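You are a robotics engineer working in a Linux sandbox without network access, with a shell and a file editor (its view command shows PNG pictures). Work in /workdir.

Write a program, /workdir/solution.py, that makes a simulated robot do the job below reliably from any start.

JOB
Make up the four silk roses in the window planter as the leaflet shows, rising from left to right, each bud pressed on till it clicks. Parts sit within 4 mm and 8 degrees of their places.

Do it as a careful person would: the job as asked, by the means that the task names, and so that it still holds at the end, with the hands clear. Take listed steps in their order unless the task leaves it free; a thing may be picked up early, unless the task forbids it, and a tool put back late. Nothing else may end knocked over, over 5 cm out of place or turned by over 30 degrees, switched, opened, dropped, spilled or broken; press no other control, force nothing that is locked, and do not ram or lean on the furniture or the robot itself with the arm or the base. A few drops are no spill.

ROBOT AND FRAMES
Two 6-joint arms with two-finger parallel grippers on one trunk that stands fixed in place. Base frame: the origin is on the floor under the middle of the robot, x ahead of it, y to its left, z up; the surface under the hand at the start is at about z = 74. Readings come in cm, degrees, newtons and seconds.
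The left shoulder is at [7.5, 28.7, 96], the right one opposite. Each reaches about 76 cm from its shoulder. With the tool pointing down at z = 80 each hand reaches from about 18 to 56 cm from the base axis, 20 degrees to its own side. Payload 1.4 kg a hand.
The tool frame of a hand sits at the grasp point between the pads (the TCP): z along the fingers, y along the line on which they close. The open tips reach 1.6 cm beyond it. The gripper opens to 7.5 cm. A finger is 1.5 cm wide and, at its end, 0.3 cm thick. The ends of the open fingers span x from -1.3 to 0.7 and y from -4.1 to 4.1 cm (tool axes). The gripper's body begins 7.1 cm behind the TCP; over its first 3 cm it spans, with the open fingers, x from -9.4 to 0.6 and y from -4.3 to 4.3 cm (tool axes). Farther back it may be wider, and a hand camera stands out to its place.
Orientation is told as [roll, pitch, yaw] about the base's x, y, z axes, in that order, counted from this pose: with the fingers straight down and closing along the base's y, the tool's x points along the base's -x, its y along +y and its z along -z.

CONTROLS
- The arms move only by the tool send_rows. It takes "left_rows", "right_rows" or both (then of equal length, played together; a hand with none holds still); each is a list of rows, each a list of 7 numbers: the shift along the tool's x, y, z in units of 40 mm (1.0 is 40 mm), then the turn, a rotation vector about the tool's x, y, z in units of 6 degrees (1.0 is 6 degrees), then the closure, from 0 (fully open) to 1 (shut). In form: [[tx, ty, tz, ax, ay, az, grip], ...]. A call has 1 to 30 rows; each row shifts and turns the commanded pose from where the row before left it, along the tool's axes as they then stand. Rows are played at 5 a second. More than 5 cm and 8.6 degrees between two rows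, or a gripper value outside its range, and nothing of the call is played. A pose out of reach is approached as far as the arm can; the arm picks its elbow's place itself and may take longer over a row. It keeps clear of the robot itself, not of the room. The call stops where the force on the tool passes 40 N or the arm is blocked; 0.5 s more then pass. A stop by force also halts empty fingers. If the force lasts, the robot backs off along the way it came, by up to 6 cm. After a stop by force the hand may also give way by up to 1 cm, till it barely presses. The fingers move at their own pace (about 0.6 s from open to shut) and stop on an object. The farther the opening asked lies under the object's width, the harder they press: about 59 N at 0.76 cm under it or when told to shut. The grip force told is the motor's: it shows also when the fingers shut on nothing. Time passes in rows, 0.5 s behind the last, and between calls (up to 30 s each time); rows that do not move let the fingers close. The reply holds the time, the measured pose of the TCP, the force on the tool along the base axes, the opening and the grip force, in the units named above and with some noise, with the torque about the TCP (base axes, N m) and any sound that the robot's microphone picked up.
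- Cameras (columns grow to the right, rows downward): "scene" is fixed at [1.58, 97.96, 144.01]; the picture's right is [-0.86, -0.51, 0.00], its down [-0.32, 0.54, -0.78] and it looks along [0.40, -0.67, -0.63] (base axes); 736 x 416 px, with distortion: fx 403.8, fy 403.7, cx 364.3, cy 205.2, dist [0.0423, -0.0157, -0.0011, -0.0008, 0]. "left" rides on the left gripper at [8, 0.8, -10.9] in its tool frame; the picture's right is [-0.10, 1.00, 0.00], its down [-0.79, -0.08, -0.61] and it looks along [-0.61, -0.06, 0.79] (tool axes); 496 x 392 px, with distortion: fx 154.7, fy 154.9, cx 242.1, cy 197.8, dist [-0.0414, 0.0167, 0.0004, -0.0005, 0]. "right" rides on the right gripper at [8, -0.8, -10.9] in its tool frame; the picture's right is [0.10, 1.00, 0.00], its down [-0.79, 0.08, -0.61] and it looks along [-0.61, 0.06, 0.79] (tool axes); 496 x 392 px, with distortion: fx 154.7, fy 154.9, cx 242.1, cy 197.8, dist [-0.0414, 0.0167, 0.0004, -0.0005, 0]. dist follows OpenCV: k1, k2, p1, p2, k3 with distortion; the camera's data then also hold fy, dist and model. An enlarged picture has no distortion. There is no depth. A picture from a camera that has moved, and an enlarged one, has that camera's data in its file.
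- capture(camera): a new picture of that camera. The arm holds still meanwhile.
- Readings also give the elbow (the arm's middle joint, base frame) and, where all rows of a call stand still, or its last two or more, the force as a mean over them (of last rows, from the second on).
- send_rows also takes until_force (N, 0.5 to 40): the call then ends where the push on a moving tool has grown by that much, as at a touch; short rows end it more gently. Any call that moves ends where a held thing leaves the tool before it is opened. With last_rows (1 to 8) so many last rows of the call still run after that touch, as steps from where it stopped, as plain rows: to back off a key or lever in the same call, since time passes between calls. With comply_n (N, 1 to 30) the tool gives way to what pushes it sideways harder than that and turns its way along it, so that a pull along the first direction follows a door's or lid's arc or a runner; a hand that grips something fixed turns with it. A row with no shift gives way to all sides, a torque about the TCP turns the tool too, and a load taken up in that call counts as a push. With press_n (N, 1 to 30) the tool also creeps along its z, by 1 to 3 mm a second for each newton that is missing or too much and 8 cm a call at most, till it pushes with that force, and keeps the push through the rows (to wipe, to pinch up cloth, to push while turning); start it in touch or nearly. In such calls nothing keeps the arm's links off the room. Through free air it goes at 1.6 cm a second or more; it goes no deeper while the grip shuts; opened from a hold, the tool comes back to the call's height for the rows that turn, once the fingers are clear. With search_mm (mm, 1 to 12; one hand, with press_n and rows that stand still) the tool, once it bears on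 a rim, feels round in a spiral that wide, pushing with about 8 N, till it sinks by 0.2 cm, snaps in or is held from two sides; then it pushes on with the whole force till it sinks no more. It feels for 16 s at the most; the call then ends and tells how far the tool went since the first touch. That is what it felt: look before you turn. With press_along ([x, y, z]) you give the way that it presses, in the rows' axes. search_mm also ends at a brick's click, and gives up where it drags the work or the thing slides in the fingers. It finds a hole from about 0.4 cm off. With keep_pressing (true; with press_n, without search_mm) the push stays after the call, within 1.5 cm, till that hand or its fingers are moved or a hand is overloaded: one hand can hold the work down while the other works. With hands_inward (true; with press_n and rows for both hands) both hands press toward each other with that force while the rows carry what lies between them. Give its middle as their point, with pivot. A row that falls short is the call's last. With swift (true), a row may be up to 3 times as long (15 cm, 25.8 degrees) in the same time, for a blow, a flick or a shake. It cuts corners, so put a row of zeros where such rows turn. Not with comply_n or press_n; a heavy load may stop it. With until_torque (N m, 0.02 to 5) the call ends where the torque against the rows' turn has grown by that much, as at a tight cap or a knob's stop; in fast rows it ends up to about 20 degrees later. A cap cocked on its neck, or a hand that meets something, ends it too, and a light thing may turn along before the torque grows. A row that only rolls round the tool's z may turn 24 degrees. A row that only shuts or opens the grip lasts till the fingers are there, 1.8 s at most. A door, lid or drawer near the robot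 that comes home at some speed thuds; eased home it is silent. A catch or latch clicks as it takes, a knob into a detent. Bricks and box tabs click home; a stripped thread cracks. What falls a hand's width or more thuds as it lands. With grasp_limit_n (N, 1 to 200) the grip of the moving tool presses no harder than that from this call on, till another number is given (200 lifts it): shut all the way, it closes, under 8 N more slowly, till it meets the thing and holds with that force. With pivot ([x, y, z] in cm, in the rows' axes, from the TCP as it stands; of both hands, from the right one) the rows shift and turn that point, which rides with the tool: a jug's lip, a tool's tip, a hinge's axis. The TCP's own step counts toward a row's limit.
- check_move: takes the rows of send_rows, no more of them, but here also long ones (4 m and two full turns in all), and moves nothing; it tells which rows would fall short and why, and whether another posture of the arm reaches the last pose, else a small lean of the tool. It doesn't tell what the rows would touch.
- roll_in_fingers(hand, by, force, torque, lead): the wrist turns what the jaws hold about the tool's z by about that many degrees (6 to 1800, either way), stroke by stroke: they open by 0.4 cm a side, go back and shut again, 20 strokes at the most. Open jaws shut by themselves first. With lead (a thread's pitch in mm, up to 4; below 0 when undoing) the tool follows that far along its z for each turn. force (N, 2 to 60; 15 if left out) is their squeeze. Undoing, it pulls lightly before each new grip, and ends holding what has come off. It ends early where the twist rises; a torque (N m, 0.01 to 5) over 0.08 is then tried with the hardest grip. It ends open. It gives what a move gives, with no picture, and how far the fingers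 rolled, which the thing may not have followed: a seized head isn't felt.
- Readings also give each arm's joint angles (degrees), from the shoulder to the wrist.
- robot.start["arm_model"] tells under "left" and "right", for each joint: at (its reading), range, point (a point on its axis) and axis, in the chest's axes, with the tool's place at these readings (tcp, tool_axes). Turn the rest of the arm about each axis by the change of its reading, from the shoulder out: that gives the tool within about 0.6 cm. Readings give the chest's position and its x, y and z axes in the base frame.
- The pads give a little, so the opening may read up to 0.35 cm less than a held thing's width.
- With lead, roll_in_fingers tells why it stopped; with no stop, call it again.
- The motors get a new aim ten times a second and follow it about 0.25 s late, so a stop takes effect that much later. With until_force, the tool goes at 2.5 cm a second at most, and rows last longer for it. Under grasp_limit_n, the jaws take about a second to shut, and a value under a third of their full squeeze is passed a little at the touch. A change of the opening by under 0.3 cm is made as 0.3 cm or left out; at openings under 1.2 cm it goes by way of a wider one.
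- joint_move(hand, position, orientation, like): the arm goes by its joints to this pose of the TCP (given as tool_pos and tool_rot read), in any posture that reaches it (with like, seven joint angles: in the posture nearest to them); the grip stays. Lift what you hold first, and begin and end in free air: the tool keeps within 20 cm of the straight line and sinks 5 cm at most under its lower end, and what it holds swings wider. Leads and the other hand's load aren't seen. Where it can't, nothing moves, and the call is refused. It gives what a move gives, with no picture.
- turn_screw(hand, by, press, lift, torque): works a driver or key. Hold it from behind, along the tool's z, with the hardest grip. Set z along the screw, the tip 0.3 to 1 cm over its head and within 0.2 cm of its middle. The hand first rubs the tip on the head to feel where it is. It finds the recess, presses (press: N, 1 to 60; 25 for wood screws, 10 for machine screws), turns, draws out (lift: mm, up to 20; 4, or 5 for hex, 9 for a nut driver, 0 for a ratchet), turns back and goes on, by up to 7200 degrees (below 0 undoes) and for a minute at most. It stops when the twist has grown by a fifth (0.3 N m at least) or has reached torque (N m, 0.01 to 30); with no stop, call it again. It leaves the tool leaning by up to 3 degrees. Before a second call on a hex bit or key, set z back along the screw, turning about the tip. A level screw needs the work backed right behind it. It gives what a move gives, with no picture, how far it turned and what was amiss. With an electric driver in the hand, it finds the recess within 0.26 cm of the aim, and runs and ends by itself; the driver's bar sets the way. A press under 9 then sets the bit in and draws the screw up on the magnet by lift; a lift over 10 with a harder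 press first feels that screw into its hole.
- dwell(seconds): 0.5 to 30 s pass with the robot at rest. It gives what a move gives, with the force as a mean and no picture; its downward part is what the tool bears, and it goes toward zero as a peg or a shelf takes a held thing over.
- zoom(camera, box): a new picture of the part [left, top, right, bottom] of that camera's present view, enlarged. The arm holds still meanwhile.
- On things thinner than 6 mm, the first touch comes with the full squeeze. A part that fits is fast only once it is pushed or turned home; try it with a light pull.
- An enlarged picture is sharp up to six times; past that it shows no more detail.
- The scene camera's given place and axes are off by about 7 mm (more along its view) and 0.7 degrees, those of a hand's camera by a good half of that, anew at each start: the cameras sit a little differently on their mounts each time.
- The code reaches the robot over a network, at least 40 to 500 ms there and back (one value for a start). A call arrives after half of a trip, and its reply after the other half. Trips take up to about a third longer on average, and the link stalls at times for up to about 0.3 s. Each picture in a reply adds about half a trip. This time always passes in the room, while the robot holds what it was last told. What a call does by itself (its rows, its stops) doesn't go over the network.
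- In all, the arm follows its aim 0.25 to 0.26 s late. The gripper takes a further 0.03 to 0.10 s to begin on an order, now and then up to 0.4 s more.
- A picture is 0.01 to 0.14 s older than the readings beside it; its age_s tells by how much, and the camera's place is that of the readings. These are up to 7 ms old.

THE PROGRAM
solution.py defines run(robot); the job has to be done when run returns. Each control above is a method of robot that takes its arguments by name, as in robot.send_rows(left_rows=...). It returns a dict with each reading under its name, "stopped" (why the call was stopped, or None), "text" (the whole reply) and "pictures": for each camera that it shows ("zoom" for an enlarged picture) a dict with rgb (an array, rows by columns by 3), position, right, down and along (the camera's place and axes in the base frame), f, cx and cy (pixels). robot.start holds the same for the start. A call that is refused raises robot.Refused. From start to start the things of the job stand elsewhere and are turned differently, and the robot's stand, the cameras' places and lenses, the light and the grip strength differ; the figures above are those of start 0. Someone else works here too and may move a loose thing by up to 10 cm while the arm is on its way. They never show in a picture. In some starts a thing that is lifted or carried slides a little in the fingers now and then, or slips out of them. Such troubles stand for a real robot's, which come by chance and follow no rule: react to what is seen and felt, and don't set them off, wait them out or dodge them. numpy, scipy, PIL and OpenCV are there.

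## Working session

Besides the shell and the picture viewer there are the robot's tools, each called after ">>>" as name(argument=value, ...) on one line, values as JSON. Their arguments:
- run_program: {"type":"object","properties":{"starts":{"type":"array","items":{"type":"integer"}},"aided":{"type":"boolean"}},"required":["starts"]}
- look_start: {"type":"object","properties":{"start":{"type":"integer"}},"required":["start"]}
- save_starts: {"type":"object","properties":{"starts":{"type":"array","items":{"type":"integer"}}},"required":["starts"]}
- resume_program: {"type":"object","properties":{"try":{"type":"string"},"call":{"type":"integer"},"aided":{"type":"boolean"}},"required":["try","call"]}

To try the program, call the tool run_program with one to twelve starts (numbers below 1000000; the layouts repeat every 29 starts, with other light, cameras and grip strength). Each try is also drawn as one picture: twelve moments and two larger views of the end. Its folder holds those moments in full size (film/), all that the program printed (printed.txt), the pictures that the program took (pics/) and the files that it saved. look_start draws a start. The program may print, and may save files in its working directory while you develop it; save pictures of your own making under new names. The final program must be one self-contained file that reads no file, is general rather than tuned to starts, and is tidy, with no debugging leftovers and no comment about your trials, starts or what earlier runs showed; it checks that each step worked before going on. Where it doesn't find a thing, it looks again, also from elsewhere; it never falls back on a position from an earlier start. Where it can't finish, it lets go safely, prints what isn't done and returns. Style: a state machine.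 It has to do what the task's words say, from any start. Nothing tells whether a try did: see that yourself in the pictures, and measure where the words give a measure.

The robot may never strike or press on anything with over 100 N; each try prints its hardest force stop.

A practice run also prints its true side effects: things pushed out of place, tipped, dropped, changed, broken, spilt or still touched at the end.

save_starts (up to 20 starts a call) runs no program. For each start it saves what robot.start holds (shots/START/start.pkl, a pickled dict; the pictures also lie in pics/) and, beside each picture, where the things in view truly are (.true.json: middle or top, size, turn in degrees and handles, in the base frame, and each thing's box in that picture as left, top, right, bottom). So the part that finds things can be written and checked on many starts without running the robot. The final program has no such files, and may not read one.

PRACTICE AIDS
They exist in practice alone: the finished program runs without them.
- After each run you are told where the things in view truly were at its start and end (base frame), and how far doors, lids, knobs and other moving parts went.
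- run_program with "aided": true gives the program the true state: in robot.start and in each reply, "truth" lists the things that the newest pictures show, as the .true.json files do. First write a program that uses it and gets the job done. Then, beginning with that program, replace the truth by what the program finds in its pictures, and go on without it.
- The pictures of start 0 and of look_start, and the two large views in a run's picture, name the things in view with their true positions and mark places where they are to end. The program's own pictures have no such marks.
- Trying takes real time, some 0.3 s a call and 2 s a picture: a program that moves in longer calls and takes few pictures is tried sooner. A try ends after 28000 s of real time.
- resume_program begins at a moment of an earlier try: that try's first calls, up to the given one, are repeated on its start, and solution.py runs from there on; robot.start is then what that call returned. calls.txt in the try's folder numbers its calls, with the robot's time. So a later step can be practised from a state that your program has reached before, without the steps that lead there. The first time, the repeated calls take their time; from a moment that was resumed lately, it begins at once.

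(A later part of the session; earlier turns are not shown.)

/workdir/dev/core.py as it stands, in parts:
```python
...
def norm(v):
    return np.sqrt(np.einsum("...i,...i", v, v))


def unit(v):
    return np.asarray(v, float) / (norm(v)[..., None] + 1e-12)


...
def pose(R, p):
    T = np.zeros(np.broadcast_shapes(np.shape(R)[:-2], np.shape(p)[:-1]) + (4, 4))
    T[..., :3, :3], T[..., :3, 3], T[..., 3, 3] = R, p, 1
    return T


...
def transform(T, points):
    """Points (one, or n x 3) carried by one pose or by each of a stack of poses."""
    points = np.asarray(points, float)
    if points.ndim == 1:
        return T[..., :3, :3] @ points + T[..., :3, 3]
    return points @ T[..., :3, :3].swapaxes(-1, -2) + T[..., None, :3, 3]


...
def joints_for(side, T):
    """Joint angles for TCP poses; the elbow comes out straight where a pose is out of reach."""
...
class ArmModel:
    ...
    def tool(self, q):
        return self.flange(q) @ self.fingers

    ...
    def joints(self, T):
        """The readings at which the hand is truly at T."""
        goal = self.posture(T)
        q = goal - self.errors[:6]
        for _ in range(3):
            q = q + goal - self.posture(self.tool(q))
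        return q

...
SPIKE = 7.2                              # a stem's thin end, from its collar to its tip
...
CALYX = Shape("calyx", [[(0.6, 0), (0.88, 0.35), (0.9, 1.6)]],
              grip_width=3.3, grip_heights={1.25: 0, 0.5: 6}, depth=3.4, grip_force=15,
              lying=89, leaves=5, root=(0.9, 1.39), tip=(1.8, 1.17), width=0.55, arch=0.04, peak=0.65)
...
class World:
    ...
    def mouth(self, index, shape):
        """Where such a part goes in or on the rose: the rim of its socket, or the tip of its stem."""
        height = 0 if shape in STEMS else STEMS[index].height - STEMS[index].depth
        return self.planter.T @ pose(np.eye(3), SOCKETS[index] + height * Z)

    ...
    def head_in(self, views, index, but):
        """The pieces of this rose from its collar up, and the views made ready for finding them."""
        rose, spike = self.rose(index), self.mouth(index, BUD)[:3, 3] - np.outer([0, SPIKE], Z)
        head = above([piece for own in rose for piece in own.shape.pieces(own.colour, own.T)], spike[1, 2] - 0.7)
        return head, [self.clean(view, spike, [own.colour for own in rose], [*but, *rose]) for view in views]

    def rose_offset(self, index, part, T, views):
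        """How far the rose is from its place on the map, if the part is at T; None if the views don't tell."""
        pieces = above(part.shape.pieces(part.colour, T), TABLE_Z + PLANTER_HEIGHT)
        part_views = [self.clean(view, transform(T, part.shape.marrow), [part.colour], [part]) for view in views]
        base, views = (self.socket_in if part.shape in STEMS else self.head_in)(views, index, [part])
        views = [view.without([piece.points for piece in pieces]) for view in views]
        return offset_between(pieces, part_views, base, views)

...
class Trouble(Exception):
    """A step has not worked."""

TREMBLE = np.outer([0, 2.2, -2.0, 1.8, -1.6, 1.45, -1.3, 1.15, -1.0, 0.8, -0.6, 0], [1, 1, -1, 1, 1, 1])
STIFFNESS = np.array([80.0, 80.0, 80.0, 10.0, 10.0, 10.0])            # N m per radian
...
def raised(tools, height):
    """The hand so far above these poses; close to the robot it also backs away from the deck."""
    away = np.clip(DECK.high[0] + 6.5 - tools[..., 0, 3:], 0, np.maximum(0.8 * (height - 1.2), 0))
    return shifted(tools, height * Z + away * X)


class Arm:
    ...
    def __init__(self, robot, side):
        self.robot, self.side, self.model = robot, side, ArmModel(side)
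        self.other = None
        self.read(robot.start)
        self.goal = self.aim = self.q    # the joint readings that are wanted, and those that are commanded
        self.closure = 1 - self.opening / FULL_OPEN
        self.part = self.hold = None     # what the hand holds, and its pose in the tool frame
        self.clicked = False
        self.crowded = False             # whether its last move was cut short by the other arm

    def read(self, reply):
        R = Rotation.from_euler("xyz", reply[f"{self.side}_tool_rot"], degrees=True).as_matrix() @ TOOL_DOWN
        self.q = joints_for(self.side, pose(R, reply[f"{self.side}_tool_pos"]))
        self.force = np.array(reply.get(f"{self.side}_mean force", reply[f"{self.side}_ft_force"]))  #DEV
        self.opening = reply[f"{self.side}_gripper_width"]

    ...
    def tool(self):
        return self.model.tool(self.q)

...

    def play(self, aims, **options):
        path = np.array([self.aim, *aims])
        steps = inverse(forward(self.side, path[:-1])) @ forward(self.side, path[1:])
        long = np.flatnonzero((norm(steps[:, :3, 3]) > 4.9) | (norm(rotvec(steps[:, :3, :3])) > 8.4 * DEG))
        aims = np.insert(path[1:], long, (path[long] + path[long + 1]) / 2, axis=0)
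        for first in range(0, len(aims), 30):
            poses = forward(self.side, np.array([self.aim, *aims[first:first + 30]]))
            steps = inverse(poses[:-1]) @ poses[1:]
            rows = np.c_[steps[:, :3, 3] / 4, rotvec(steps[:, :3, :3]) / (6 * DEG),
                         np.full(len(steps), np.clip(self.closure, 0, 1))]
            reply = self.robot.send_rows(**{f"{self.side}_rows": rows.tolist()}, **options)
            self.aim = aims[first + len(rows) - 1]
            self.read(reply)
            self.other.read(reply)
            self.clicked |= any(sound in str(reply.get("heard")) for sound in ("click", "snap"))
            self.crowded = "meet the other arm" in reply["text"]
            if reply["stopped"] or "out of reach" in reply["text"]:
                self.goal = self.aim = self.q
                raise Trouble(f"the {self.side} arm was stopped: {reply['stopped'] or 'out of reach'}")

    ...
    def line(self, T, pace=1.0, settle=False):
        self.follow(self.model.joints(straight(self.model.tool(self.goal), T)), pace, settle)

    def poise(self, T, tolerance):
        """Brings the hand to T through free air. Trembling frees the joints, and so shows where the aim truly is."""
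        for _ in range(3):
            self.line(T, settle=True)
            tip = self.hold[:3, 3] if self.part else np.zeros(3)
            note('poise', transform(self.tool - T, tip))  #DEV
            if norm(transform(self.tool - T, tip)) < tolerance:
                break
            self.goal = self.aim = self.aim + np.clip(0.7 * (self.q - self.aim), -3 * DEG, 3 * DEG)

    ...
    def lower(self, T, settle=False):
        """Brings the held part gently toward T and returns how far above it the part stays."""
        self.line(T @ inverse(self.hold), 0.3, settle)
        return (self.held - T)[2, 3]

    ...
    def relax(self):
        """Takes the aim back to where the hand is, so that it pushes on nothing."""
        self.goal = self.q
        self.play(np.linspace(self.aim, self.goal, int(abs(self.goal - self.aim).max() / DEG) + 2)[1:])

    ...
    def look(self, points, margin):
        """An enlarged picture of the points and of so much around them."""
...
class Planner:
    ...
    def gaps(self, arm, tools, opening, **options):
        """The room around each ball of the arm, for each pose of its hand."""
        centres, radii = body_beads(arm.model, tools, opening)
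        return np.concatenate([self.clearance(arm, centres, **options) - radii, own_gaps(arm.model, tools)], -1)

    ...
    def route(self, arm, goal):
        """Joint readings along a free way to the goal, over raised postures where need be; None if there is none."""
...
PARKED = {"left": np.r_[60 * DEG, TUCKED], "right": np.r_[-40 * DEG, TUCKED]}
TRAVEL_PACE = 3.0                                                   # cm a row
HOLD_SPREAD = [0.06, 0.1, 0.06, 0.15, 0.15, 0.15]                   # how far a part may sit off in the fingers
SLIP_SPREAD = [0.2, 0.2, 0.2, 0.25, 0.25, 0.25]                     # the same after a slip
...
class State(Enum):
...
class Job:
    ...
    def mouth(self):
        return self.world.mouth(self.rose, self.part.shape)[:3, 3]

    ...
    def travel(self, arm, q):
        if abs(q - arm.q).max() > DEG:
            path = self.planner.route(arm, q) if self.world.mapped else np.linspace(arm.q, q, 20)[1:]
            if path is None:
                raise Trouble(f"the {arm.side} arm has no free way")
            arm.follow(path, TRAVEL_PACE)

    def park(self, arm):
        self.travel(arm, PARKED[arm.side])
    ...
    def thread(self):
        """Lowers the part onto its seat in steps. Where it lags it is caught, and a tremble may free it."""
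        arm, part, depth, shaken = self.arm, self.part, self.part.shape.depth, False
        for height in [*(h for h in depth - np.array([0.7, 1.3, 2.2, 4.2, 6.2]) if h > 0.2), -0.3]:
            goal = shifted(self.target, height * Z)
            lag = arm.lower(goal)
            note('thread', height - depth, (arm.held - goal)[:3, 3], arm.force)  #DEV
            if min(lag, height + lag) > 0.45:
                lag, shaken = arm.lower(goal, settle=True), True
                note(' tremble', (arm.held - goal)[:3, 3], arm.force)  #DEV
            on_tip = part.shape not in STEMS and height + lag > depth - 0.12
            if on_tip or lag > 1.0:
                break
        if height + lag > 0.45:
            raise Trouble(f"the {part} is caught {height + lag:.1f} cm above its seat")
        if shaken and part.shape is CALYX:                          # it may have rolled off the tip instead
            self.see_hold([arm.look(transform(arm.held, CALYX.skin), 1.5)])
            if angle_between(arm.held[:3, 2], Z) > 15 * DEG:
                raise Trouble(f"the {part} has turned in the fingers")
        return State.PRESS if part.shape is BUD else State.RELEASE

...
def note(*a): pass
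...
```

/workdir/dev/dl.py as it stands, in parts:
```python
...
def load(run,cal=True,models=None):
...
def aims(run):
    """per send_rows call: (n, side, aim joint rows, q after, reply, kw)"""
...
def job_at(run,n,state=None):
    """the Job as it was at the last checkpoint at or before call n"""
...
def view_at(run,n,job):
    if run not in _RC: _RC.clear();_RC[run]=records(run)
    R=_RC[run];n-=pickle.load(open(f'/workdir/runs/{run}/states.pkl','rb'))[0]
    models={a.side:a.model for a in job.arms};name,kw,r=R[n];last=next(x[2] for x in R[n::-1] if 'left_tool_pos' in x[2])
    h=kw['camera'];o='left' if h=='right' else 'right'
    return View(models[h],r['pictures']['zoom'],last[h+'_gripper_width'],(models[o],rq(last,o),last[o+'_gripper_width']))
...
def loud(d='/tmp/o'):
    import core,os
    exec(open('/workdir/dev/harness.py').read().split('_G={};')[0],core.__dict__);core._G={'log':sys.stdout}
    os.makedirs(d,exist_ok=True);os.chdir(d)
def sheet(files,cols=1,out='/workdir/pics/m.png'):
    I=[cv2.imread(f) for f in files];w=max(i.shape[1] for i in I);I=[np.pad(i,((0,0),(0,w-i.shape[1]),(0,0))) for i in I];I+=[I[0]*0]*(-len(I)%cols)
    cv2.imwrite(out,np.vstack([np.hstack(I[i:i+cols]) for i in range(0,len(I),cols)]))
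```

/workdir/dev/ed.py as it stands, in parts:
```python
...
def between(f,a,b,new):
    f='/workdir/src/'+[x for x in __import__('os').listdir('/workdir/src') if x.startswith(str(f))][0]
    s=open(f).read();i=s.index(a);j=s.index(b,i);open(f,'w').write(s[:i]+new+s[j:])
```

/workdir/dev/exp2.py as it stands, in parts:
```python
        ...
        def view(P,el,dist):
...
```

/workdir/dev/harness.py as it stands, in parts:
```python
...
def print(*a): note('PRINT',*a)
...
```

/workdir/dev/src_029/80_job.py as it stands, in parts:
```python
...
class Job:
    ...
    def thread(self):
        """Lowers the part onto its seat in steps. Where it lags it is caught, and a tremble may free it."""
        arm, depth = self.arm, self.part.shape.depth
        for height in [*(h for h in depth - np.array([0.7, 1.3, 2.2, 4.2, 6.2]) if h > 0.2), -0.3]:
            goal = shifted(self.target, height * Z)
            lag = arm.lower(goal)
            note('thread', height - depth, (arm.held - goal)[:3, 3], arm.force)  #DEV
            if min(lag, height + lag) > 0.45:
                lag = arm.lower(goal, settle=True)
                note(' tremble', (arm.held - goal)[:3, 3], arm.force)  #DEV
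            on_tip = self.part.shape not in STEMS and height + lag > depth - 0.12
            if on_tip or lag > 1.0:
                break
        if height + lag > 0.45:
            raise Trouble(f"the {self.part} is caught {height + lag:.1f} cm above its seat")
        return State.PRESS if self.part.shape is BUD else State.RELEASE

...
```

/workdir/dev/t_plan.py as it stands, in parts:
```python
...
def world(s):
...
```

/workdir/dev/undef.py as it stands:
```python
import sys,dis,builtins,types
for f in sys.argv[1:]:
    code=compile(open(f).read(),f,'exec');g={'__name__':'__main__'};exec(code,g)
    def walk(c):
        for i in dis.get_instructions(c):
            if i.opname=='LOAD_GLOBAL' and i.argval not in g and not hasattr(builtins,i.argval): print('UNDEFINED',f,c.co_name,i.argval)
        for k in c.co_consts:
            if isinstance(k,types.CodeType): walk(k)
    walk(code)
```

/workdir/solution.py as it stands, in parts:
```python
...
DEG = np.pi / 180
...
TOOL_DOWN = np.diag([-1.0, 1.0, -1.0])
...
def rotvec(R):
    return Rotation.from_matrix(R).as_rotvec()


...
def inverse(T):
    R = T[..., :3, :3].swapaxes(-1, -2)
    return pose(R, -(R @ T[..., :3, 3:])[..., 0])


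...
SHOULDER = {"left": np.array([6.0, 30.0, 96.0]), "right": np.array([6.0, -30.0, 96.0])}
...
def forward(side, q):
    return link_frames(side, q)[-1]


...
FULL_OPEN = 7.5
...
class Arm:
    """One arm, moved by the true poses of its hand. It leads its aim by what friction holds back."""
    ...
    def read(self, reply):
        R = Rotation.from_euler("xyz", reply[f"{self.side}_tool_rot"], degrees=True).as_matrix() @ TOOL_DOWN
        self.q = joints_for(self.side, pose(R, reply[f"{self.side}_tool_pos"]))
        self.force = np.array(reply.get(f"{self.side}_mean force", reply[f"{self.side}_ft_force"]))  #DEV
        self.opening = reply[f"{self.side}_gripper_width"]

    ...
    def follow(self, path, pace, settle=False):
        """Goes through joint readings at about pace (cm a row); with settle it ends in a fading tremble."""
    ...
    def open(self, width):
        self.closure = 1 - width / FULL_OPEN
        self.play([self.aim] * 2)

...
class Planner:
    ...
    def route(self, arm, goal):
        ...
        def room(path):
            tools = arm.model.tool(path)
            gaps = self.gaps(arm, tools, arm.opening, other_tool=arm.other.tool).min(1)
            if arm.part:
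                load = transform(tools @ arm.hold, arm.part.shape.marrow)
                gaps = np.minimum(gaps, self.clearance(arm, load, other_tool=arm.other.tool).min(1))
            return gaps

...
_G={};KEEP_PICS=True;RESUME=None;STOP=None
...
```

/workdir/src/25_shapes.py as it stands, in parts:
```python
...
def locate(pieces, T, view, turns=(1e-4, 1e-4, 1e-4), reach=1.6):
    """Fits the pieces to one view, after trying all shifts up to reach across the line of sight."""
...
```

```bash
cd /workdir && cat build.sh && grep -l joint_move -r --include=*.py . | head; grep -l joint_move runs/*/calls.txt | head
cat > dev/x_jm.py <<'EOF'


def run(robot):
    import builtins
    P=builtins.print
    _G['log']=open('log.txt','w')
    arms=[Arm(robot,s) for s in SHOULDER];arms[0].other,arms[1].other=arms[::-1]
    arm=arms[1]
    def ex(r): return [l for l in r['text'].splitlines() if not l.startswith(('left_','right_','chest'))]
    def show(t):
        W=forward(arm.side,arm.q)@inverse(forward(arm.side,arm.aim))
        P(t,'aim-q',np.round((arm.aim-arm.q)/DEG,2),'dpos',np.round((forward(arm.side,arm.q)-forward(arm.side,arm.aim))[:3,3],2),'wrot',np.round(rotvec(W[:3,:3])/DEG,2))
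    def jm(q):
        T=forward(arm.side,q)
        try:
            r=robot.joint_move(hand=arm.side,position=T[:3,3].tolist(),orientation=Rotation.from_matrix(T[:3,:3]@TOOL_DOWN).as_euler('xyz',degrees=True).tolist())
        except robot.Refused as e:
            P('refused',e);return
        arm.read(r);arm.goal=arm.aim=q;P(ex(r));show('after jm')
    A=np.radians([-40,-20,110,60,0,0]);B=np.radians([-50,25,70,70,20,40]);C=np.radians([0,0,90,50,-30,-50])
    def tourq():
        for q in (A,B,C):
            arm.follow(np.linspace(arm.goal,q,20)[1:],3.0,settle=True);show('  at')
    tourq()
    arm.goal=arm.aim=arm.aim+np.radians([1,-1,1,3,-3,3]);P('desynced')
    tourq()
    jm(arm.q)
    tourq()
    arm.goal=arm.aim=arm.aim+np.radians([1,-1,1,3,-3,3]);P('desynced')
    jm(arm.q-np.radians([0,4,0,0,0,0]))
    tourq()
    P(robot.check_move(right_rows=[[0,0,0,0,0,0,0]])['text'])
EOF
./build.sh dev/x_jm.py; tail -5 solution.py; head -5 runs/030_start150/calls.txt | cut -c1-150
```

```text
#!/bin/bash
# build.sh            -> dev/core.py (library for offline tests), solution.py (with logging harness + extra files)
# build.sh final      -> clean solution.py
cd /workdir; (cat src/*.py; echo 'def note(*a): pass'; echo 'def checkpoint(*a): pass') > dev/core.py
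if [ "$1" = final ]; then cat src/*.py | grep -v '#DEV' > solution.py; else cat src/*.py dev/harness.py "$@" > solution.py; fi
python dev/undef.py solution.py
./runs/004_start0/solution.py
runs/004_start0/calls.txt
    tourq()
    arm.goal=arm.aim=arm.aim+np.radians([1,-1,1,3,-3,3]);P('desynced')
    jm(arm.q-np.radians([0,4,0,0,0,0]))
    tourq()
    P(robot.check_move(right_rows=[[0,0,0,0,0,0,0]])['text'])
1 2.6 s send_rows
2 4.5 s send_rows
3 4.6 s zoom
4 4.8 s zoom
5 7.5 s send_rows
```

>>> resume_program(try="030_start150", call=2)

```text
start 150: the program ran to its end; ended at 91 s after 22 calls; force stops 0; side effects: none; picture: runs/033_start150/film.png
truly, at the start (base frame, cm): window planter middle [47.0, 15.5, 76.5], turned -110.0 degrees; short rose stem middle [46.2, 45.0, 81.4], turned -103.0 degrees; leaf sprig middle [46.2, 60.3, 76.0], turned -101.0 degrees; rose calyx middle [57.9, 38.9, 74.8], turned -159.0 degrees; yellow petal ring middle [59.1, -12.8, 75.2], turned -97.0 degrees; middle rose stem middle [48.2, 53.7, 82.4], turned -103.0 degrees; leaf sprig middle [31.1, 57.0, 76.0], turned -103.0 degrees; rose calyx middle [25.6, 18.2, 74.8], turned 177.0 degrees; pink petal ring middle [54.0, -32.2, 75.2], turned 2.0 degrees; tall rose stem middle [45.3, 40.6, 83.4], turned -103.0 degrees; leaf sprig middle [60.3, 53.9, 76.0], turned -129.0 degrees; rose calyx middle [40.6, -10.6, 74.8], turned -43.0 degrees; red petal ring middle [35.7, -37.5, 75.2], turned 120.0 degrees; tallest rose stem middle [47.2, 49.3, 84.4], turned -103.0 degrees; leaf sprig middle [27.7, 36.4, 76.0], turned -66.0 degrees; rose calyx middle [29.7, 1.7, 75.3], turned 138.0 degrees
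truly, at the end (base frame, cm): window planter middle [47.0, 15.5, 76.5], turned -110.0 degrees; short rose stem middle [46.2, 45.0, 81.4], turned -103.0 degrees; leaf sprig middle [46.2, 60.3, 76.0], turned -101.0 degrees; rose calyx middle [57.9, 38.9, 74.8], turned -159.0 degrees; yellow petal ring middle [59.1, -12.8, 75.2], turned -97.0 degrees; middle rose stem middle [48.2, 53.7, 82.4], turned -103.0 degrees; leaf sprig middle [31.1, 57.0, 76.0], turned -103.0 degrees; rose calyx middle [25.6, 18.2, 74.8], turned 177.0 degrees; pink petal ring middle [54.0, -32.2, 75.2], turned 2.0 degrees; tall rose stem middle [45.3, 40.6, 83.4], turned -103.0 degrees; leaf sprig middle [60.3, 53.9, 76.0], turned -129.0 degrees; rose calyx middle [40.6, -10.6, 74.8], turned -43.0 degrees; red petal ring middle [35.7, -37.5, 75.2], turned 120.0 degrees; tallest rose stem middle [47.2, 49.3, 84.4], turned -103.0 degrees; leaf sprig middle [27.7, 36.4, 76.0], turned -66.0 degrees; rose calyx middle [29.7, 1.7, 75.3], turned 138.0 degrees
  at aim-q [ 0.02  0.68 -0.65  0.37 -0.19 -0.5 ] dpos [-0.12  0.07 -0.04] wrot [-0.19 -0.36 -0.55]
  at aim-q [ 0.2   0.59 -1.05  0.76  0.   -0.29] dpos [-0.15 -0.02 -0.07] wrot [-0.27 -0.32 -0.47]
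  at aim-q [ 0.13 -0.02 -0.12  0.31 -0.41  0.06] dpos [ 0.12 -0.21 -0.05] wrot [-0.35 -0.2  -0.35]
desynced
  at aim-q [ 0.03  0.16 -1.16  7.6  -0.66 -1.02] dpos [ 1.93 -1.78  0.64] wrot [-4.24 -5.06 -1.24]
  at aim-q [ 0.36 -1.24  6.15  1.    0.79 -1.29] dpos [ 1.71 -1.99  2.27] wrot [-4.15 -4.93 -1.27]
  at aim-q [ 1.19 -0.86  0.9   3.66 -3.23  3.04] dpos [ 2.09 -1.91  0.77] wrot [-4.25 -5.1  -1.35]
['time: 45.4']
after jm aim-q [0. 0. 0. 0. 0. 0.] dpos [0. 0. 0.] wrot [0. 0. 0.]
  at aim-q [-0.01  0.13 -0.25  0.22 -0.05  0.08] dpos [-0.01 -0.01 -0.06] wrot [-0.13 -0.02  0.05]
  at aim-q [-0.06  0.05 -0.12 -0.28 -0.14 -0.26] dpos [-0.08  0.12 -0.03] wrot [ 0.15  0.22 -0.21]
  at aim-q [ 0.02  0.04 -0.22  0.    0.05  0.1 ] dpos [-0.06 -0.01 -0.11] wrot [-0.01  0.13  0.07]
desynced
['time: 68.5']
after jm aim-q [ 0.05 -0.58  0.19 -0.27  0.05  0.02] dpos [ 0.1  -0.02 -0.31] wrot [ 0.03  0.66 -0.01]
  at aim-q [ 0.07 -0.06 -0.09  0.05  0.19  0.15] dpos [ 0.01  0.01 -0.07] wrot [0.13 0.02 0.15]
  at aim-q [ 0.03  0.05 -0.23  0.05 -0.08 -0.02] dpos [-0.07  0.02 -0.07] wrot [ 0.05  0.13 -0.07]
  at aim-q [ 0.14  0.05 -0.32 -0.03 -0.01  0.14] dpos [-0.08 -0.11 -0.18] wrot [-0.08  0.23 -0.06]
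every row is in reach
```

```bash
cd /workdir/dev && cat > t_lag.py <<'EOF'
from dl import *
import os
for run in sorted(os.path.basename(d) for d in glob.glob('/workdir/runs/030_*')):
    S=[];f=open(f'/workdir/runs/{run}/states.pkl','rb')
    while True:
        try: S.append(pickle.load(f)[:2])
        except EOFError: break
    out=[]
    for n,h,A,q,r,kw in aims(run):
        st=[s for m,s in S if m<n][-1]
        if st in('THREAD','PRESS','RELEASE','STRAIGHTEN'): continue
        out.append((round(float(norm((forward(h,A[-1])-forward(h,q))[:3,3])),2),n,st[:4],len(A)))
    out.sort(reverse=True)
    print(run,np.percentile([o[0] for o in out],[50,90,99]),out[:5])
EOF
python t_lag.py; grep -n "def rose_offset" -A48 ../src/50_world.py
```

```text
030_start140 [0.44 0.9  1.68] [(1.95, 330, 'PICK', 8), (1.94, 332, 'RECO', 2), (1.83, 325, 'PICK', 7), (1.69, 554, 'PICK', 7), (1.68, 101, 'PICK', 7)]
030_start141 [0.4  0.93 1.48] [(1.88, 576, 'SET_', 8), (1.64, 458, 'PICK', 6), (1.52, 543, 'PICK', 7), (1.51, 594, 'SET_', 2), (1.43, 613, 'SET_', 2)]
030_start142 [0.49 1.05 1.8 ] [(2.49, 510, 'PICK', 7), (2.03, 350, 'PICK', 7), (1.84, 889, 'PICK', 7), (1.82, 473, 'PICK', 6), (1.8, 387, 'PICK', 7)]
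030_start143 [0.42 0.91 1.52] [(1.95, 571, 'PICK', 6), (1.67, 276, 'PICK', 6), (1.63, 873, 'PICK', 6), (1.59, 550, 'RECO', 1), (1.51, 346, 'PICK', 7)]
030_start144 [0.45 0.97 1.41] [(1.6, 710, 'SET_', 2), (1.55, 724, 'PICK', 8), (1.48, 726, 'PICK', 2), (1.43, 418, 'SET_', 2), (1.39, 657, 'SET_', 8)]
030_start145 [0.65 1.24 1.75] [(2.09, 738, 'PICK', 6), (1.88, 593, 'PICK', 6), (1.83, 825, 'PICK', 6), (1.78, 537, 'PICK', 6), (1.75, 699, 'SET_', 2)]
030_start146 [0.73 3.6  4.48] [(4.83, 656, 'PICK', 6), (4.75, 591, 'RECO', 3), (4.66, 684, 'PICK', 6), (4.53, 619, 'PICK', 6), (4.5, 946, 'PICK', 7)]
030_start147 [0.38 0.95 1.41] [(1.54, 545, 'PICK', 7), (1.49, 575, 'PICK', 7), (1.47, 603, 'PICK', 7), (1.43, 515, 'PICK', 6), (1.36, 155, 'PICK', 7)]
030_start148 [0.38 1.02 1.47] [(1.65, 677, 'PICK', 6), (1.6, 550, 'SET_', 2), (1.49, 570, 'PICK', 6), (1.48, 567, 'PICK', 8), (1.43, 758, 'SET_', 2)]
030_start149 [0.41 0.92 1.84] [(2.5, 593, 'PICK', 6), (2.28, 734, 'PICK', 7), (2.11, 557, 'PICK', 7), (1.88, 639, 'PICK', 6), (1.8, 811, 'PICK', 8)]
030_start150 [0.43 0.93 1.54] [(1.79, 353, 'SET_', 2), (1.73, 556, 'RECO', 2), (1.67, 520, 'RECO', 2), (1.54, 566, 'SET_', 2), (1.54, 352, 'SET_', 2)]
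030_start151 [0.45 0.92 1.7 ] [(1.98, 591, 'PICK', 7), (1.81, 689, 'PICK', 6), (1.72, 349, 'PICK', 7), (1.71, 287, 'RECO', 1), (1.7, 827, 'PICK', 6)]
410:    def rose_offset(self, index, part, T, views):
411-        """How far the rose is from its place on the map, if the part is at T; None if the views don't tell."""
412-        pieces = above(part.shape.pieces(part.colour, T), TABLE_Z + PLANTER_HEIGHT)
413-        part_views = [self.clean(view, transform(T, part.shape.marrow), [part.colour], [part]) for view in views]
414-        base, views = (self.socket_in if part.shape in STEMS else self.head_in)(views, index, [part])
415-        views = [view.without([piece.points for piece in pieces]) for view in views]
416-        return offset_between(pieces, part_views, base, views)
417-
418-    def socket_and_head(self, index, view):
419-        """How far this rose's socket and its head show from their places on the map; NaN for what doesn't show."""
420-        sights = self.socket_in([view], index, self.rose(index)[:2]), self.head_in([view], index, [])
421-        fits = [locate(pieces, np.eye(4), views[0]) for pieces, views in sights]
422-        return np.array([fit.T[:3, 3] * (1 if fit.agreement > 0.5 else np.nan) for fit in fits])
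423-
424-    def lean(self, roses, views):
425-        """How far the head of the first of these roses is out of plumb, as far as the views tell.
426-
427-        The others show a camera's own tilt; where the socket is hidden, their heads stand in for it.
428-        """
429-        directions, offsets = [*0.25 * np.eye(3)], [0, 0, 0]
430-        for view in views:
431-            across = unit(np.cross(transform(self.planter.T, SOCKETS[roses]) - view.eye, Z))
432-            sockets, heads = np.array([self.socket_and_head(rose, view) @ way for rose, way in zip(roses, across)]).T
433-            note(' plumb', roses, sockets, heads, across[0])  #DEV
434-            plumb = sockets[0] + np.r_[0, (heads - sockets)[1:]]
435-            if np.isnan(sockets[0]):
436-                plumb = heads[1:][across[1:] @ across[0] > 0.88]
437-            if np.isfinite(heads[0] - plumb).any():
438-                directions.append(across[0])
439-                offsets.append(np.nanmedian(heads[0] - plumb))
440-        note('lean', roses[0], np.linalg.lstsq(directions, offsets, rcond=None)[0], np.array(offsets[3:]))  #DEV
441-        return np.linalg.lstsq(directions, offsets, rcond=None)[0]
442-
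443-    def twist(self, index, part, views):
444-        """How far a leafy part on this rose is turned from its place on the map; zero if the views don't tell."""
445-        skin, half = transform(part.T, part.shape.skin), np.pi / part.shape.leaves
446-        views = [self.clean(view, skin, [GREEN], [part, self.rose(index)[0]]) for view in views]
447-        by_spin = [[locate(part.pieces(), T, view, (0.01, 0.01, 0.15), reach=0.8) for view in views]
448-                   for T in part.T @ spun(np.arange(-half, half, 10 * DEG))]
449-        fit = max(max(by_spin, key=lambda fits: sum(fit.merit for fit in fits)), key=lambda fit: fit.merit)
450-        note('twist', fit, rotvec(fit.T[:3, :3] @ part.T[:3, :3].T)[2] / DEG, np.array([sum(f.merit for f in fits) for fits in by_spin]).round())  #DEV
451-        return rotvec(fit.T[:3, :3] @ part.T[:3, :3].T)[2] if fit.merit > 5 else 0.0
452-
453-
```

```bash
cd /workdir/dev && cat > t_lag.py <<'EOF'
from dl import *
import os
for run in sorted(os.path.basename(d) for d in glob.glob('/workdir/runs/030_*')+glob.glob('/workdir/runs/027_*')):
    if run=='030_start146': continue
    S=[];f=open(f'/workdir/runs/{run}/states.pkl','rb')
    while True:
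        try: S.append(pickle.load(f)[:2])
        except EOFError: break
    tr=[];po=[]
    for n,h,A,q,r,kw in aims(run):
        st=[s for m,s in S if m<n][-1]
        if st in('THREAD','PRESS','RELEASE','STRAIGHTEN'): continue
        lag=round(float(norm((forward(h,A[-1])-forward(h,q))[:3,3])),2)
        d=np.diff(A[-10:,3]) if len(A)>11 else None
        if d is not None and (d[1:]*d[:-1]<0).all(): po.append((lag,n,st[:4]))
        elif len(A)>2 and abs(np.diff(A,axis=0)).max()>2.8*DEG: tr.append((lag,n,st[:4]))
    tr.sort(reverse=True);po.sort(reverse=True)
    print(run,'travel',len(tr),tr[:3],'poise',len(po),po[:3])
EOF
python t_lag.py; grep -n "def offset_between" -A32 ../src/2*.py; grep -n "def head_in" -A22 ../src/50_world.py
```

```text
027_start116 travel 136 [(1.15, 473, 'CARR'), (1.12, 649, 'SEAR'), (1.1, 684, 'SEAR')] poise 126 [(1.01, 709, 'AIM'), (0.93, 728, 'PICK'), (0.9, 710, 'AIM')]
027_start117 travel 130 [(1.1, 813, 'CARR'), (1.07, 362, 'CARR'), (0.91, 575, 'SEAR')] poise 127 [(1.23, 489, 'PICK'), (0.86, 459, 'PICK'), (0.79, 560, 'PICK')]
027_start118 travel 130 [(1.53, 550, 'PICK'), (1.41, 757, 'PICK'), (1.18, 516, 'PICK')] poise 107 [(1.4, 760, 'PICK'), (1.19, 553, 'PICK'), (1.18, 675, 'PICK')]
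027_start119 travel 114 [(1.14, 181, 'CARR'), (1.05, 575, 'CARR'), (1.05, 304, 'CARR')] poise 100 [(0.96, 594, 'PICK'), (0.9, 565, 'PICK'), (0.88, 569, 'PICK')]
027_start120 travel 128 [(1.66, 382, 'PICK'), (1.41, 247, 'CHEC'), (1.29, 636, 'CARR')] poise 130 [(0.97, 689, 'PICK'), (0.85, 629, 'PICK'), (0.84, 573, 'PICK')]
027_start121 travel 119 [(1.03, 390, 'PICK'), (1.0, 361, 'PICK'), (0.91, 512, 'PICK')] poise 99 [(0.87, 630, 'PICK'), (0.85, 631, 'PICK'), (0.76, 707, 'PICK')]
027_start122 travel 123 [(1.4, 482, 'PICK'), (1.32, 762, 'PICK'), (1.31, 528, 'PICK')] poise 110 [(0.77, 659, 'SET_'), (0.71, 765, 'PICK'), (0.63, 622, 'PICK')]
027_start123 travel 124 [(1.3, 775, 'CARR'), (1.18, 587, 'PICK'), (0.94, 558, 'PICK')] poise 128 [(0.75, 661, 'PICK'), (0.74, 692, 'PICK'), (0.74, 561, 'PICK')]
027_start124 travel 121 [(1.95, 525, 'PICK'), (1.49, 512, 'PICK'), (1.14, 455, 'PICK')] poise 111 [(1.34, 520, 'PICK'), (1.14, 519, 'PICK'), (1.11, 521, 'PICK')]
027_start125 travel 128 [(2.29, 591, 'PICK'), (1.87, 552, 'PICK'), (1.65, 470, 'PICK')] poise 131 [(1.72, 645, 'PICK'), (1.67, 584, 'PICK'), (1.61, 585, 'PICK')]
027_start126 travel 127 [(1.57, 507, 'CARR'), (1.24, 644, 'CARR'), (1.19, 402, 'CARR')] poise 137 [(1.13, 378, 'PICK'), (0.92, 496, 'AIM'), (0.92, 490, 'CARR')]
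027_start127 travel 120 [(1.04, 657, 'CARR'), (1.01, 646, 'PICK'), (1.01, 506, 'PICK')] poise 114 [(0.41, 395, 'PICK'), (0.37, 734, 'PICK'), (0.37, 333, 'PICK')]
030_start140 travel 123 [(1.35, 720, 'PICK'), (1.07, 535, 'PICK'), (0.91, 455, 'CARR')] poise 144 [(1.1, 316, 'PICK'), (0.87, 327, 'PICK'), (0.85, 322, 'PICK')]
030_start141 travel 125 [(1.34, 535, 'PICK'), (1.2, 581, 'PICK'), (1.18, 238, 'CARR')] poise 110 [(0.73, 715, 'PICK'), (0.69, 452, 'PICK'), (0.67, 453, 'PICK')]
030_start142 travel 134 [(1.36, 856, 'CARR'), (1.32, 568, 'CARR'), (1.28, 445, 'CARR')] poise 147 [(1.33, 883, 'PICK'), (1.33, 340, 'PICK'), (1.32, 342, 'PICK')]
030_start143 travel 149 [(1.51, 346, 'PICK'), (1.27, 864, 'PICK'), (1.08, 561, 'PICK')] poise 119 [(0.72, 270, 'PICK'), (0.71, 867, 'PICK'), (0.67, 868, 'PICK')]
030_start144 travel 130 [(1.32, 716, 'PICK'), (1.13, 553, 'PICK'), (1.05, 615, 'PICK')] poise 122 [(0.73, 817, 'PICK'), (0.7, 723, 'PICK'), (0.69, 556, 'PICK')]
030_start145 travel 135 [(1.54, 660, 'SEAR'), (1.46, 658, 'SEAR'), (1.39, 827, 'CARR')] poise 153 [(1.4, 733, 'PICK'), (1.4, 731, 'PICK'), (1.39, 816, 'PICK')]
030_start147 travel 120 [(1.11, 605, 'CARR'), (1.02, 766, 'PICK'), (0.92, 535, 'PICK')] poise 121 [(0.78, 568, 'PICK'), (0.74, 538, 'PICK'), (0.7, 570, 'PICK')]
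030_start148 travel 117 [(1.26, 556, 'PICK'), (1.11, 619, 'PICK'), (1.09, 312, 'CARR')] poise 116 [(0.99, 669, 'PICK'), (0.9, 667, 'PICK'), (0.88, 673, 'PICK')]
030_start149 travel 131 [(1.4, 672, 'CARR'), (1.09, 210, 'CARR'), (1.03, 78, 'SURV')] poise 126 [(1.5, 728, 'PICK'), (1.44, 729, 'PICK'), (1.25, 585, 'PICK')]
030_start150 travel 170 [(1.3, 398, 'PICK'), (1.23, 782, 'SEAR'), (1.11, 669, 'SEAR')] poise 102 [(0.58, 375, 'CARR'), (0.57, 282, 'PICK'), (0.54, 602, 'AIM')]
030_start151 travel 128 [(1.05, 829, 'CARR'), (1.04, 578, 'PICK'), (0.92, 316, 'CARR')] poise 128 [(1.25, 587, 'PICK'), (0.96, 554, 'PICK'), (0.93, 340, 'PICK')]
../src/25_shapes.py:252:def offset_between(pieces, views, others, other_views):
../src/25_shapes.py-253-    """How much farther than thought the other pieces lie from the first, or None if that can't be seen.
../src/25_shapes.py-254-
../src/25_shapes.py-255-    Both are found in each picture, so that an error in its camera's place drops out.
../src/25_shapes.py-256-    """
../src/25_shapes.py-257-    directions, offsets = [], []
../src/25_shapes.py-258-    middle = np.concatenate([piece.points for piece in others]).mean(0)
../src/25_shapes.py-259-    for view, other_view in zip(views, other_views):
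../src/25_shapes.py-260-        fits = locate(pieces, np.eye(4), view), locate(others, np.eye(4), other_view)
../src/25_shapes.py-261-        note(' pair', *fits, fits[0].T[:3, 3], fits[1].T[:3, 3], 'sight', middle - view.eye)  #DEV
../src/25_shapes.py-262-        if any(fit.agreement < 0.4 for fit in fits):
../src/25_shapes.py-263-            return None
../src/25_shapes.py-264-        level = unit(np.cross(middle - view.eye, Z))
../src/25_shapes.py-265-        for direction in (level, 0.35 * np.cross(level, unit(middle - view.eye))):
../src/25_shapes.py-266-            directions.append(direction)
../src/25_shapes.py-267-            offsets.append(direction @ (fits[1].T - fits[0].T)[:3, 3])
../src/25_shapes.py-268-    offset = np.linalg.lstsq(directions, offsets, rcond=None)[0]
../src/25_shapes.py-269-    note(' offset', offset, 'res', norm(directions @ offset - offsets))  #DEV
../src/25_shapes.py-270-    return offset if norm(directions @ offset - offsets) < 0.15 else None
../src/25_shapes.py-271-
../src/25_shapes.py-272-
404:    def head_in(self, views, index, but):
405-        """The pieces of this rose from its collar up, and the views made ready for finding them."""
406-        rose, spike = self.rose(index), self.mouth(index, BUD)[:3, 3] - np.outer([0, SPIKE], Z)
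407-        head = above([piece for own in rose for piece in own.shape.pieces(own.colour, own.T)], spike[1, 2] - 0.7)
408-        return head, [self.clean(view, spike, [own.colour for own in rose], [*but, *rose]) for view in views]
409-
410-    def rose_offset(self, index, part, T, views):
411-        """How far the rose is from its place on the map, if the part is at T; None if the views don't tell."""
412-        pieces = above(part.shape.pieces(part.colour, T), TABLE_Z + PLANTER_HEIGHT)
413-        part_views = [self.clean(view, transform(T, part.shape.marrow), [part.colour], [part]) for view in views]
414-        base, views = (self.socket_in if part.shape in STEMS else self.head_in)(views, index, [part])
415-        views = [view.without([piece.points for piece in pieces]) for view in views]
416-        return offset_between(pieces, part_views, base, views)
417-
418-    def socket_and_head(self, index, view):
419-        """How far this rose's socket and its head show from their places on the map; NaN for what doesn't show."""
420-        sights = self.socket_in([view], index, self.rose(index)[:2]), self.head_in([view], index, [])
421-        fits = [locate(pieces, np.eye(4), views[0]) for pieces, views in sights]
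422-        return np.array([fit.T[:3, 3] * (1 if fit.agreement > 0.5 else np.nan) for fit in fits])
423-
424-    def lean(self, roses, views):
425-        """How far the head of the first of these roses is out of plumb, as far as the views tell.
426-
```

```bash
cd /workdir/dev && grep -n "def locate" -A26 ../src/25_shapes.py && cat > t_miss.py <<'EOF'
from dl import *
loud()
run='031_start150';job=job_at(run,613,'RELEASE');arm=job.arm
v=view_at(run,613,job)
print(job.world.rose_offset(job.rose,job.part,arm.held,[v]))
base,vs=job.world.head_in([v],job.rose,[job.part])
for reach in (1,2):
    f=locate(base,np.eye(4),vs[0],reach=reach);import core;core.note('head',f,f.T[:3,3])
EOF
python t_miss.py; grep -n "THREAD" -A12 ../runs/032_start150/log.txt | head -60; python -c "
from dl import *
sheet(sorted(glob.glob('/tmp/o/f[1-4].jpg')),4)"
```

```text
219:def locate(pieces, T, view, turns=(1e-4, 1e-4, 1e-4), reach=1.6):
220-    """Fits the pieces to one view, after trying all shifts up to reach across the line of sight."""
221-    points, normals, owners = outline(view, pieces, T)
222-    if len(points) > 5:
223-        points, normals, owners = (values[::len(values) // 150 + 1] for values in (points, normals, owners))
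224-        colours, roughness = np.array([(piece.colour, piece.roughness) for piece in pieces])[owners].T
225-        shifts = lattice([-reach, -reach, 0], [reach, reach, 0], 0.1) @ swing(Z, points.mean(0) - view.eye).T
226-        pixels = view.project(points + shifts[:, None])
227-        band = normals * ((0.1 + roughness) * view.f / view.depth(points))[:, None]
228-        inner, outer = (view.lookup(view.labels, pixels + side * band, HIDDEN) for side in (-1, 1))
229-        scores = ((inner == colours) & (outer != colours) & (outer != HIDDEN)).mean(1)
230-        T = shifted(T, shifts[(scores - 0.08 * (norm(shifts) / reach) ** 2).argmax()])
231-    return fit_outline(pieces, T, [view], [*turns, 0.15, 0.15, 0.15], slack=0.4)
232-
233-
234-def measure(pieces, T, views, spread):
235-    """The pose of the pieces, as placed in the first view and turned in all; None if a view doesn't show them."""
236-    middle = np.concatenate([piece.points for piece in pieces]).mean(0)
237-    views = [copy.copy(view) for view in views]
238-    for view in views:
239-        fit = locate(pieces, T, view, spread[:3])
240-        note(' see', fit, transform(fit.T - T, middle))  #DEV
241-        if fit.agreement < 0.4:
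242-            return None
243-        if view is views[0]:
244-            T = shifted(T, transform(fit.T - T, middle))
245-        else:
 pair <0.64 5.7/8.5 d0.14 #1> <0.77 10.0/12.5 d0.13 #2> [-0.01  0.01 -0.01] [0.13 0.53 0.21] sight [13.57 -1.67  1.81]
 offset [0.04 0.53 0.2 ] res 0.00
[0.04 0.53 0.2 ]
head <0.66 10.4/15.1 d0.13 #3> [0.12 0.53 0.19]
head <0.66 10.4/15.1 d0.13 #4> [0.12 0.53 0.19]
72:== THREAD call 770 t 1892 cpu 156 done 11
73-thread -0.70 [0.04 0.14 0.22] [0.6 0.4 0.4]
74-thread -1.30 [0.07 0.09 0.22] [ 0.3 -0.2  0.8]
75-thread -2.20 [0.14 0.15 0.22] [-0.1  0.1  0.5]
76-thread -3.70 [0.19 0.18 0.25] [1.3 1.2 2. ]
77-== RELEASE call 774 t 1900 cpu 156 done 11
78-== CHECK call 777 t 1904 cpu 156 done 11
79- pair <0.85 4.0/4.2 d0.15 #27> <0.75 12.3/15.8 d0.12 #28> [0.02 0.1  0.19] [0.06 0.17 0.17] sight [ 7.73 12.51 -9.  ]
80- pair <0.87 8.5/9.2 d0.14 #29> <0.89 24.0/26.4 d0.14 #30> [0.28 0.26 0.04] [0.24 0.22 0.03] sight [ 15.15 -16.71 -13.15]
81- offset [-0.03 -0.04  0.03] res 0.02
82- see <0.85 4.3/4.6 d0.15 #31> [0.02 0.1  0.2 ]
83- see <0.81 9.2/10.8 d0.14 #32> [ 0.18  0.24 -0.11]
84- measure <0.85 4.3/4.6 8.9/10.5 d0.02 #33>
```

View /workdir/pics/m.png

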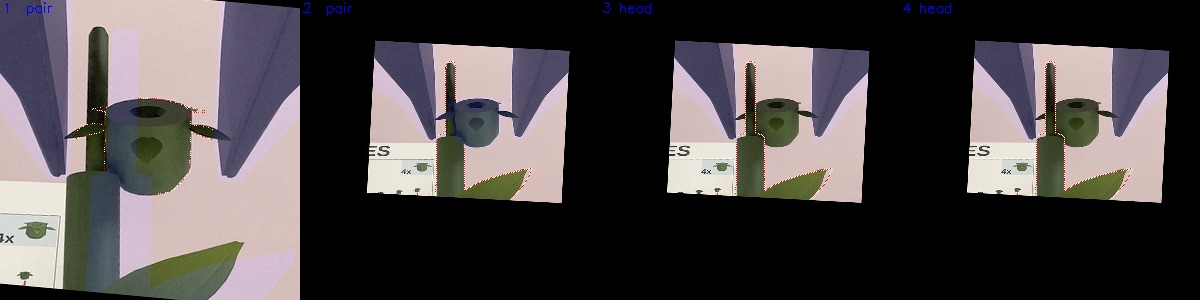

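```bash
cd /workdir && cp -r src dev/src_033 && python - <<'EOF'
import sys;sys.path.insert(0,'dev');from ed import *
sub(60,'''        R = Rotation.from_euler("xyz", reply[f"{self.side}_tool_rot"], degrees=True).as_matrix() @ TOOL_DOWN
        self.q = joints_for(self.side, pose(R, reply[f"{self.side}_tool_pos"]))
''','''        position, angles, joints = (reply[f"{self.side}_{name}"] for name in ("tool_pos", "tool_rot", "joint angles"))
        R = Rotation.from_euler("xyz", angles, degrees=True).as_matrix() @ TOOL_DOWN
        self.q = joints_for(self.side, pose(R, position))
        self.reading = {"position": position, "orientation": angles, "like": joints}
''')
sub(60,'''    def play(self, aims, **options):
''','''    def anchor(self):
        """Commands the very pose that the hand reads: rows are relative, and need a known one to go on from."""
        with contextlib.suppress(self.robot.Refused):
            reply = self.robot.joint_move(hand=self.side, **self.reading)
            self.goal = self.aim = self.q
            self.read(reply)
            if abs(self.q - self.aim).max() > 0.3 * DEG: note('ANCHOR moved', (self.q - self.aim) / DEG)  #DEV
            return  #DEV
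        note('ANCHOR refused')  #DEV

    def play(self, aims, **options):
''')
sub(60,'''                self.goal = self.aim = self.q
                raise Trouble(''','''                self.goal = self.aim = self.q
                self.anchor()
                raise Trouble(''')
sub(60,'''    def poise(self, T, tolerance):
''','''    def check_free(self):
        """Stops pushing if something has held the hand back from its goal."""
        note('lag', norm((self.model.tool(self.goal) - self.tool)[:3, 3]))  #DEV
        if norm((self.model.tool(self.goal) - self.tool)[:3, 3]) > 2:
            self.relax()
            raise Trouble(f"the {self.side} arm has met something")

    def travel(self, path):
        self.anchor()
        self.follow(path, TRAVEL_PACE)
        self.check_free()

    def poise(self, T, tolerance):
''')
sub(60,'''            self.line(T, settle=True)
''','''            self.line(T, settle=True)
            self.check_free()
''')
sub(60,'-3 * DEG, 3 * DEG)','-1.5 * DEG, 1.5 * DEG)')
sub(60,'''TREMBLE =''','''TRAVEL_PACE = 3.0                        # cm a row
TREMBLE =''')
sub(80,'''TRAVEL_PACE = 3.0                                                   # cm a row
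''','')
sub(80,'''            arm.follow(path, TRAVEL_PACE)

    def park''','''            arm.travel(path)

    def park''')
sub(80,'arm.follow(path, TRAVEL_PACE)','arm.travel(path)')
between(80,'        if shaken and part.shape is CALYX:','        return State.PRESS if','''        if part.shape is CALYX:                                     # it is slim enough to slide down outside
            points = np.vstack([transform(arm.held, CALYX.skin), self.mouth(), self.mouth() - (SPIKE + 1) * Z])
            if any(self.world.beside(self.rose, part, arm.held, hand.look(points, 1.5)) for hand in self.arms):
                raise Trouble(f"the {part} has missed the stem")
''')
sub(80,'arm, part, depth, shaken = self.arm, self.part, self.part.shape.depth, False','arm, part, depth = self.arm, self.part, self.part.shape.depth')
sub(80,'lag, shaken = arm.lower(goal, settle=True), True','lag = arm.lower(goal, settle=True)')
sub(50,'''    def socket_and_head(self''','''    def beside(self, index, part, T, view):
        """Whether the view shows that the part at T is beside this rose's stem rather than on it."""
        offset, across = self.rose_offset(index, part, T, [view]), unit(np.cross(T[:3, 3] - view.eye, Z))
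        note('beside', None if offset is None else ((self.mouth(index, part.shape) - T)[:3, 3] + offset) @ across)  #DEV
        return offset is not None and abs(((self.mouth(index, part.shape) - T)[:3, 3] + offset) @ across) > 0.7

    def socket_and_head(self''')
EOF
./build.sh; cd dev; cat > t_miss.py <<'EOF'
from dl import *
loud()
run='031_start150';job=job_at(run,613,'RELEASE');arm=job.arm
v=view_at(run,613,job)
print(job.world.beside(job.rose,job.part,arm.held,v))
job=job_at(run,657,'PICK');arm=job.arm;arm.other.q=PARKED['left']
arm.opening=job.part.shape.open_width
for op in (7.5,job.part.shape.open_width):
    arm.opening=op
    path=job.planner.route(arm,arm.model.joints(raised(job.part.T@job.grasp,6)))
    if path is None: print(op,None);continue
    print(op,job.planner.gaps(arm,arm.model.tool(path),op).min(1))
    fine=np.linspace(path[:-1],path[1:],4,axis=1).reshape(-1,6)
    print(job.planner.gaps(arm,arm.model.tool(fine),op).min(1)[-40:])
EOF
python t_miss.py
```

```text
 pair <0.64 5.7/8.5 d0.14 #1> <0.77 10.0/12.5 d0.13 #2> [-0.01  0.01 -0.01] [0.13 0.53 0.21] sight [13.57 -1.67  1.81]
 offset [0.04 0.53 0.2 ] res 0.00
beside -1.05
True
7.5 [3.8  3.8  3.8  3.8  3.8  3.8  3.8  3.8  3.8  3.8  3.8  3.8  3.8  3.8  3.8  3.8  3.8  3.8  3.8  3.8  3.8  3.8  3.8  3.8  3.8  3.8  3.8  3.8  3.8  3.8  3.8  3.8  3.8  3.8  3.8  3.8  3.8  3.8  3.8  3.8  3.8  3.8  3.8
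 3.8  3.8  3.8  3.8  3.8  3.8  3.8  3.8  3.2  2.83 3.04 2.54 2.69 2.75 3.18 3.58 3.42 3.34 2.48 1.61 0.91 0.68 0.86 0.63 0.25]
[3.18 3.42 3.62 3.58 3.58 3.5  3.45 3.42 3.42 3.39 3.36 3.34 3.34 3.07 2.79 2.48 2.48 2.18 1.89 1.61 1.61 1.35 1.11 0.91 0.91 0.76 0.68 0.68 0.68 0.77 0.91 0.86 0.86 0.89 0.88 0.63 0.63 0.42 0.28 0.25]
4.9 None
```

```bash
cd /workdir && python - <<'EOF'
import sys;sys.path.insert(0,'dev');from ed import *
sub(70,'''            tools = arm.model.tool(path)
            gaps = self.gaps(arm, tools, arm.opening, other_tool=arm.other.tool).min(1)
''','''            tools, opening = arm.model.tool(path), arm.opening if arm.part else (1 - arm.closure) * FULL_OPEN
            gaps = self.gaps(arm, tools, opening, other_tool=arm.other.tool).min(1)
''')
EOF
./build.sh final; awk 'length>120' solution.py; ./build.sh; cd dev; cat t_smoke.py; timeout 550 python t_smoke.py 024_start56 | grep -v "^   " | tail -30
```

```text
from dl import *
import core
core.note=lambda *a:print('   ',*[f'<{x.agreement:.2f} {x.merit:.1f}>' if isinstance(x,Fit) else x for x in a])
class Fake:
    class Refused(Exception): pass
    def __init__(s,job,R,n): s.job=job;s.R=R;s.n=n;s.T={a.side:forward(a.side,a.aim) for a in job.arms};s.k={h:n for h in SHOULDER}
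    def send_rows(s,**kw):
        r={'stopped':None,'text':'','heard':'click' if s.job.state.name=='PRESS' else None}
        for a in s.job.arms:
            h=a.side
            for row in np.array(kw.get(h+'_rows',[])): s.T[h]=s.T[h]@pose(rot(row[3:6]*6*DEG),row[:3]*4)
            r[h+'_tool_pos']=s.T[h][:3,3];r[h+'_tool_rot']=Rotation.from_matrix(s.T[h][:3,:3]@TOOL_DOWN).as_euler('xyz',degrees=True);r[h+'_ft_force']=[0,0,0];r[h+'_gripper_width']=s.job.part.shape.grip_width
        return r
    def zoom(s,camera,box):
        s.k[camera]=next(i for i in range(s.k[camera]+1,len(s.R)) if s.R[i][0]=='zoom' and s.R[i][1]['camera']==camera);return s.R[s.k[camera]][2]
run=sys.argv[1];R=recs(run);L=[l.split() for l in open(f'../runs/{run}/log.txt') if l.startswith('==')]
for st,fn in [('CHOOSE',0),('PICK',0),('CARRY',0),('AIM',0),('THREAD',0),('PRESS',0),('RELEASE','straighten'),('RELEASE',0),('CHECK',0),('CHECK','regrip'),('SET_DOWN',0),('RECOVER',0)]:
    c=[int(l[3]) for l in L if l[1]==st]
    for n in (c[0],c[-3 if len(c)>2 else -1]):
        job=job_at(run,n,st);job.early=False;job.unconfirmed=[];job.regrips=np.zeros(4,int);job.arms[0].crowded=job.arms[1].crowded=True
        if fn and job.part.shape is not BUD: continue
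        f=Fake(job,R,n);job.robot=f
        for a in job.arms: a.robot=f
        try: print(st,n,getattr(job,fn or st.lower())())
        except Trouble as t: print(st,n,'trouble',t)
CHOOSE 83 State.PICK
CHOOSE 800 State.PICKTraceback (most recent call last):
  File "/workdir/dev/t_smoke.py", line 24, in <module>
    try: print(st,n,getattr(job,fn or st.lower())())
                    ~~~~~~~~~~~~~~~~~~~~~~~~~~~~~^^
  File "/workdir/dev/core.py", line 2065, in pick
    self.approach(arm, raised(planned, HOVER))
    ~~~~~~~~~~~~~^^^^^^^^^^^^^^^^^^^^^^^^^^^^^
  File "/workdir/dev/core.py", line 1875, in approach
    self.travel(arm, arm.model.joints(tool))
    ~~~~~~~~~~~^^^^^^^^^^^^^^^^^^^^^^^^^^^^^
  File "/workdir/dev/core.py", line 1866, in travel
    arm.travel(path)
    ~~~~~~~~~~^^^^^^
  File "/workdir/dev/core.py", line 1398, in travel
    self.anchor()
    ~~~~~~~~~~~^^
  File "/workdir/dev/core.py", line 1345, in anchor
    reply = self.robot.joint_move(hand=self.side, **self.reading)
            ^^^^^^^^^^^^^^^^^^^^^
AttributeError: 'Fake' object has no attribute 'joint_move'
```

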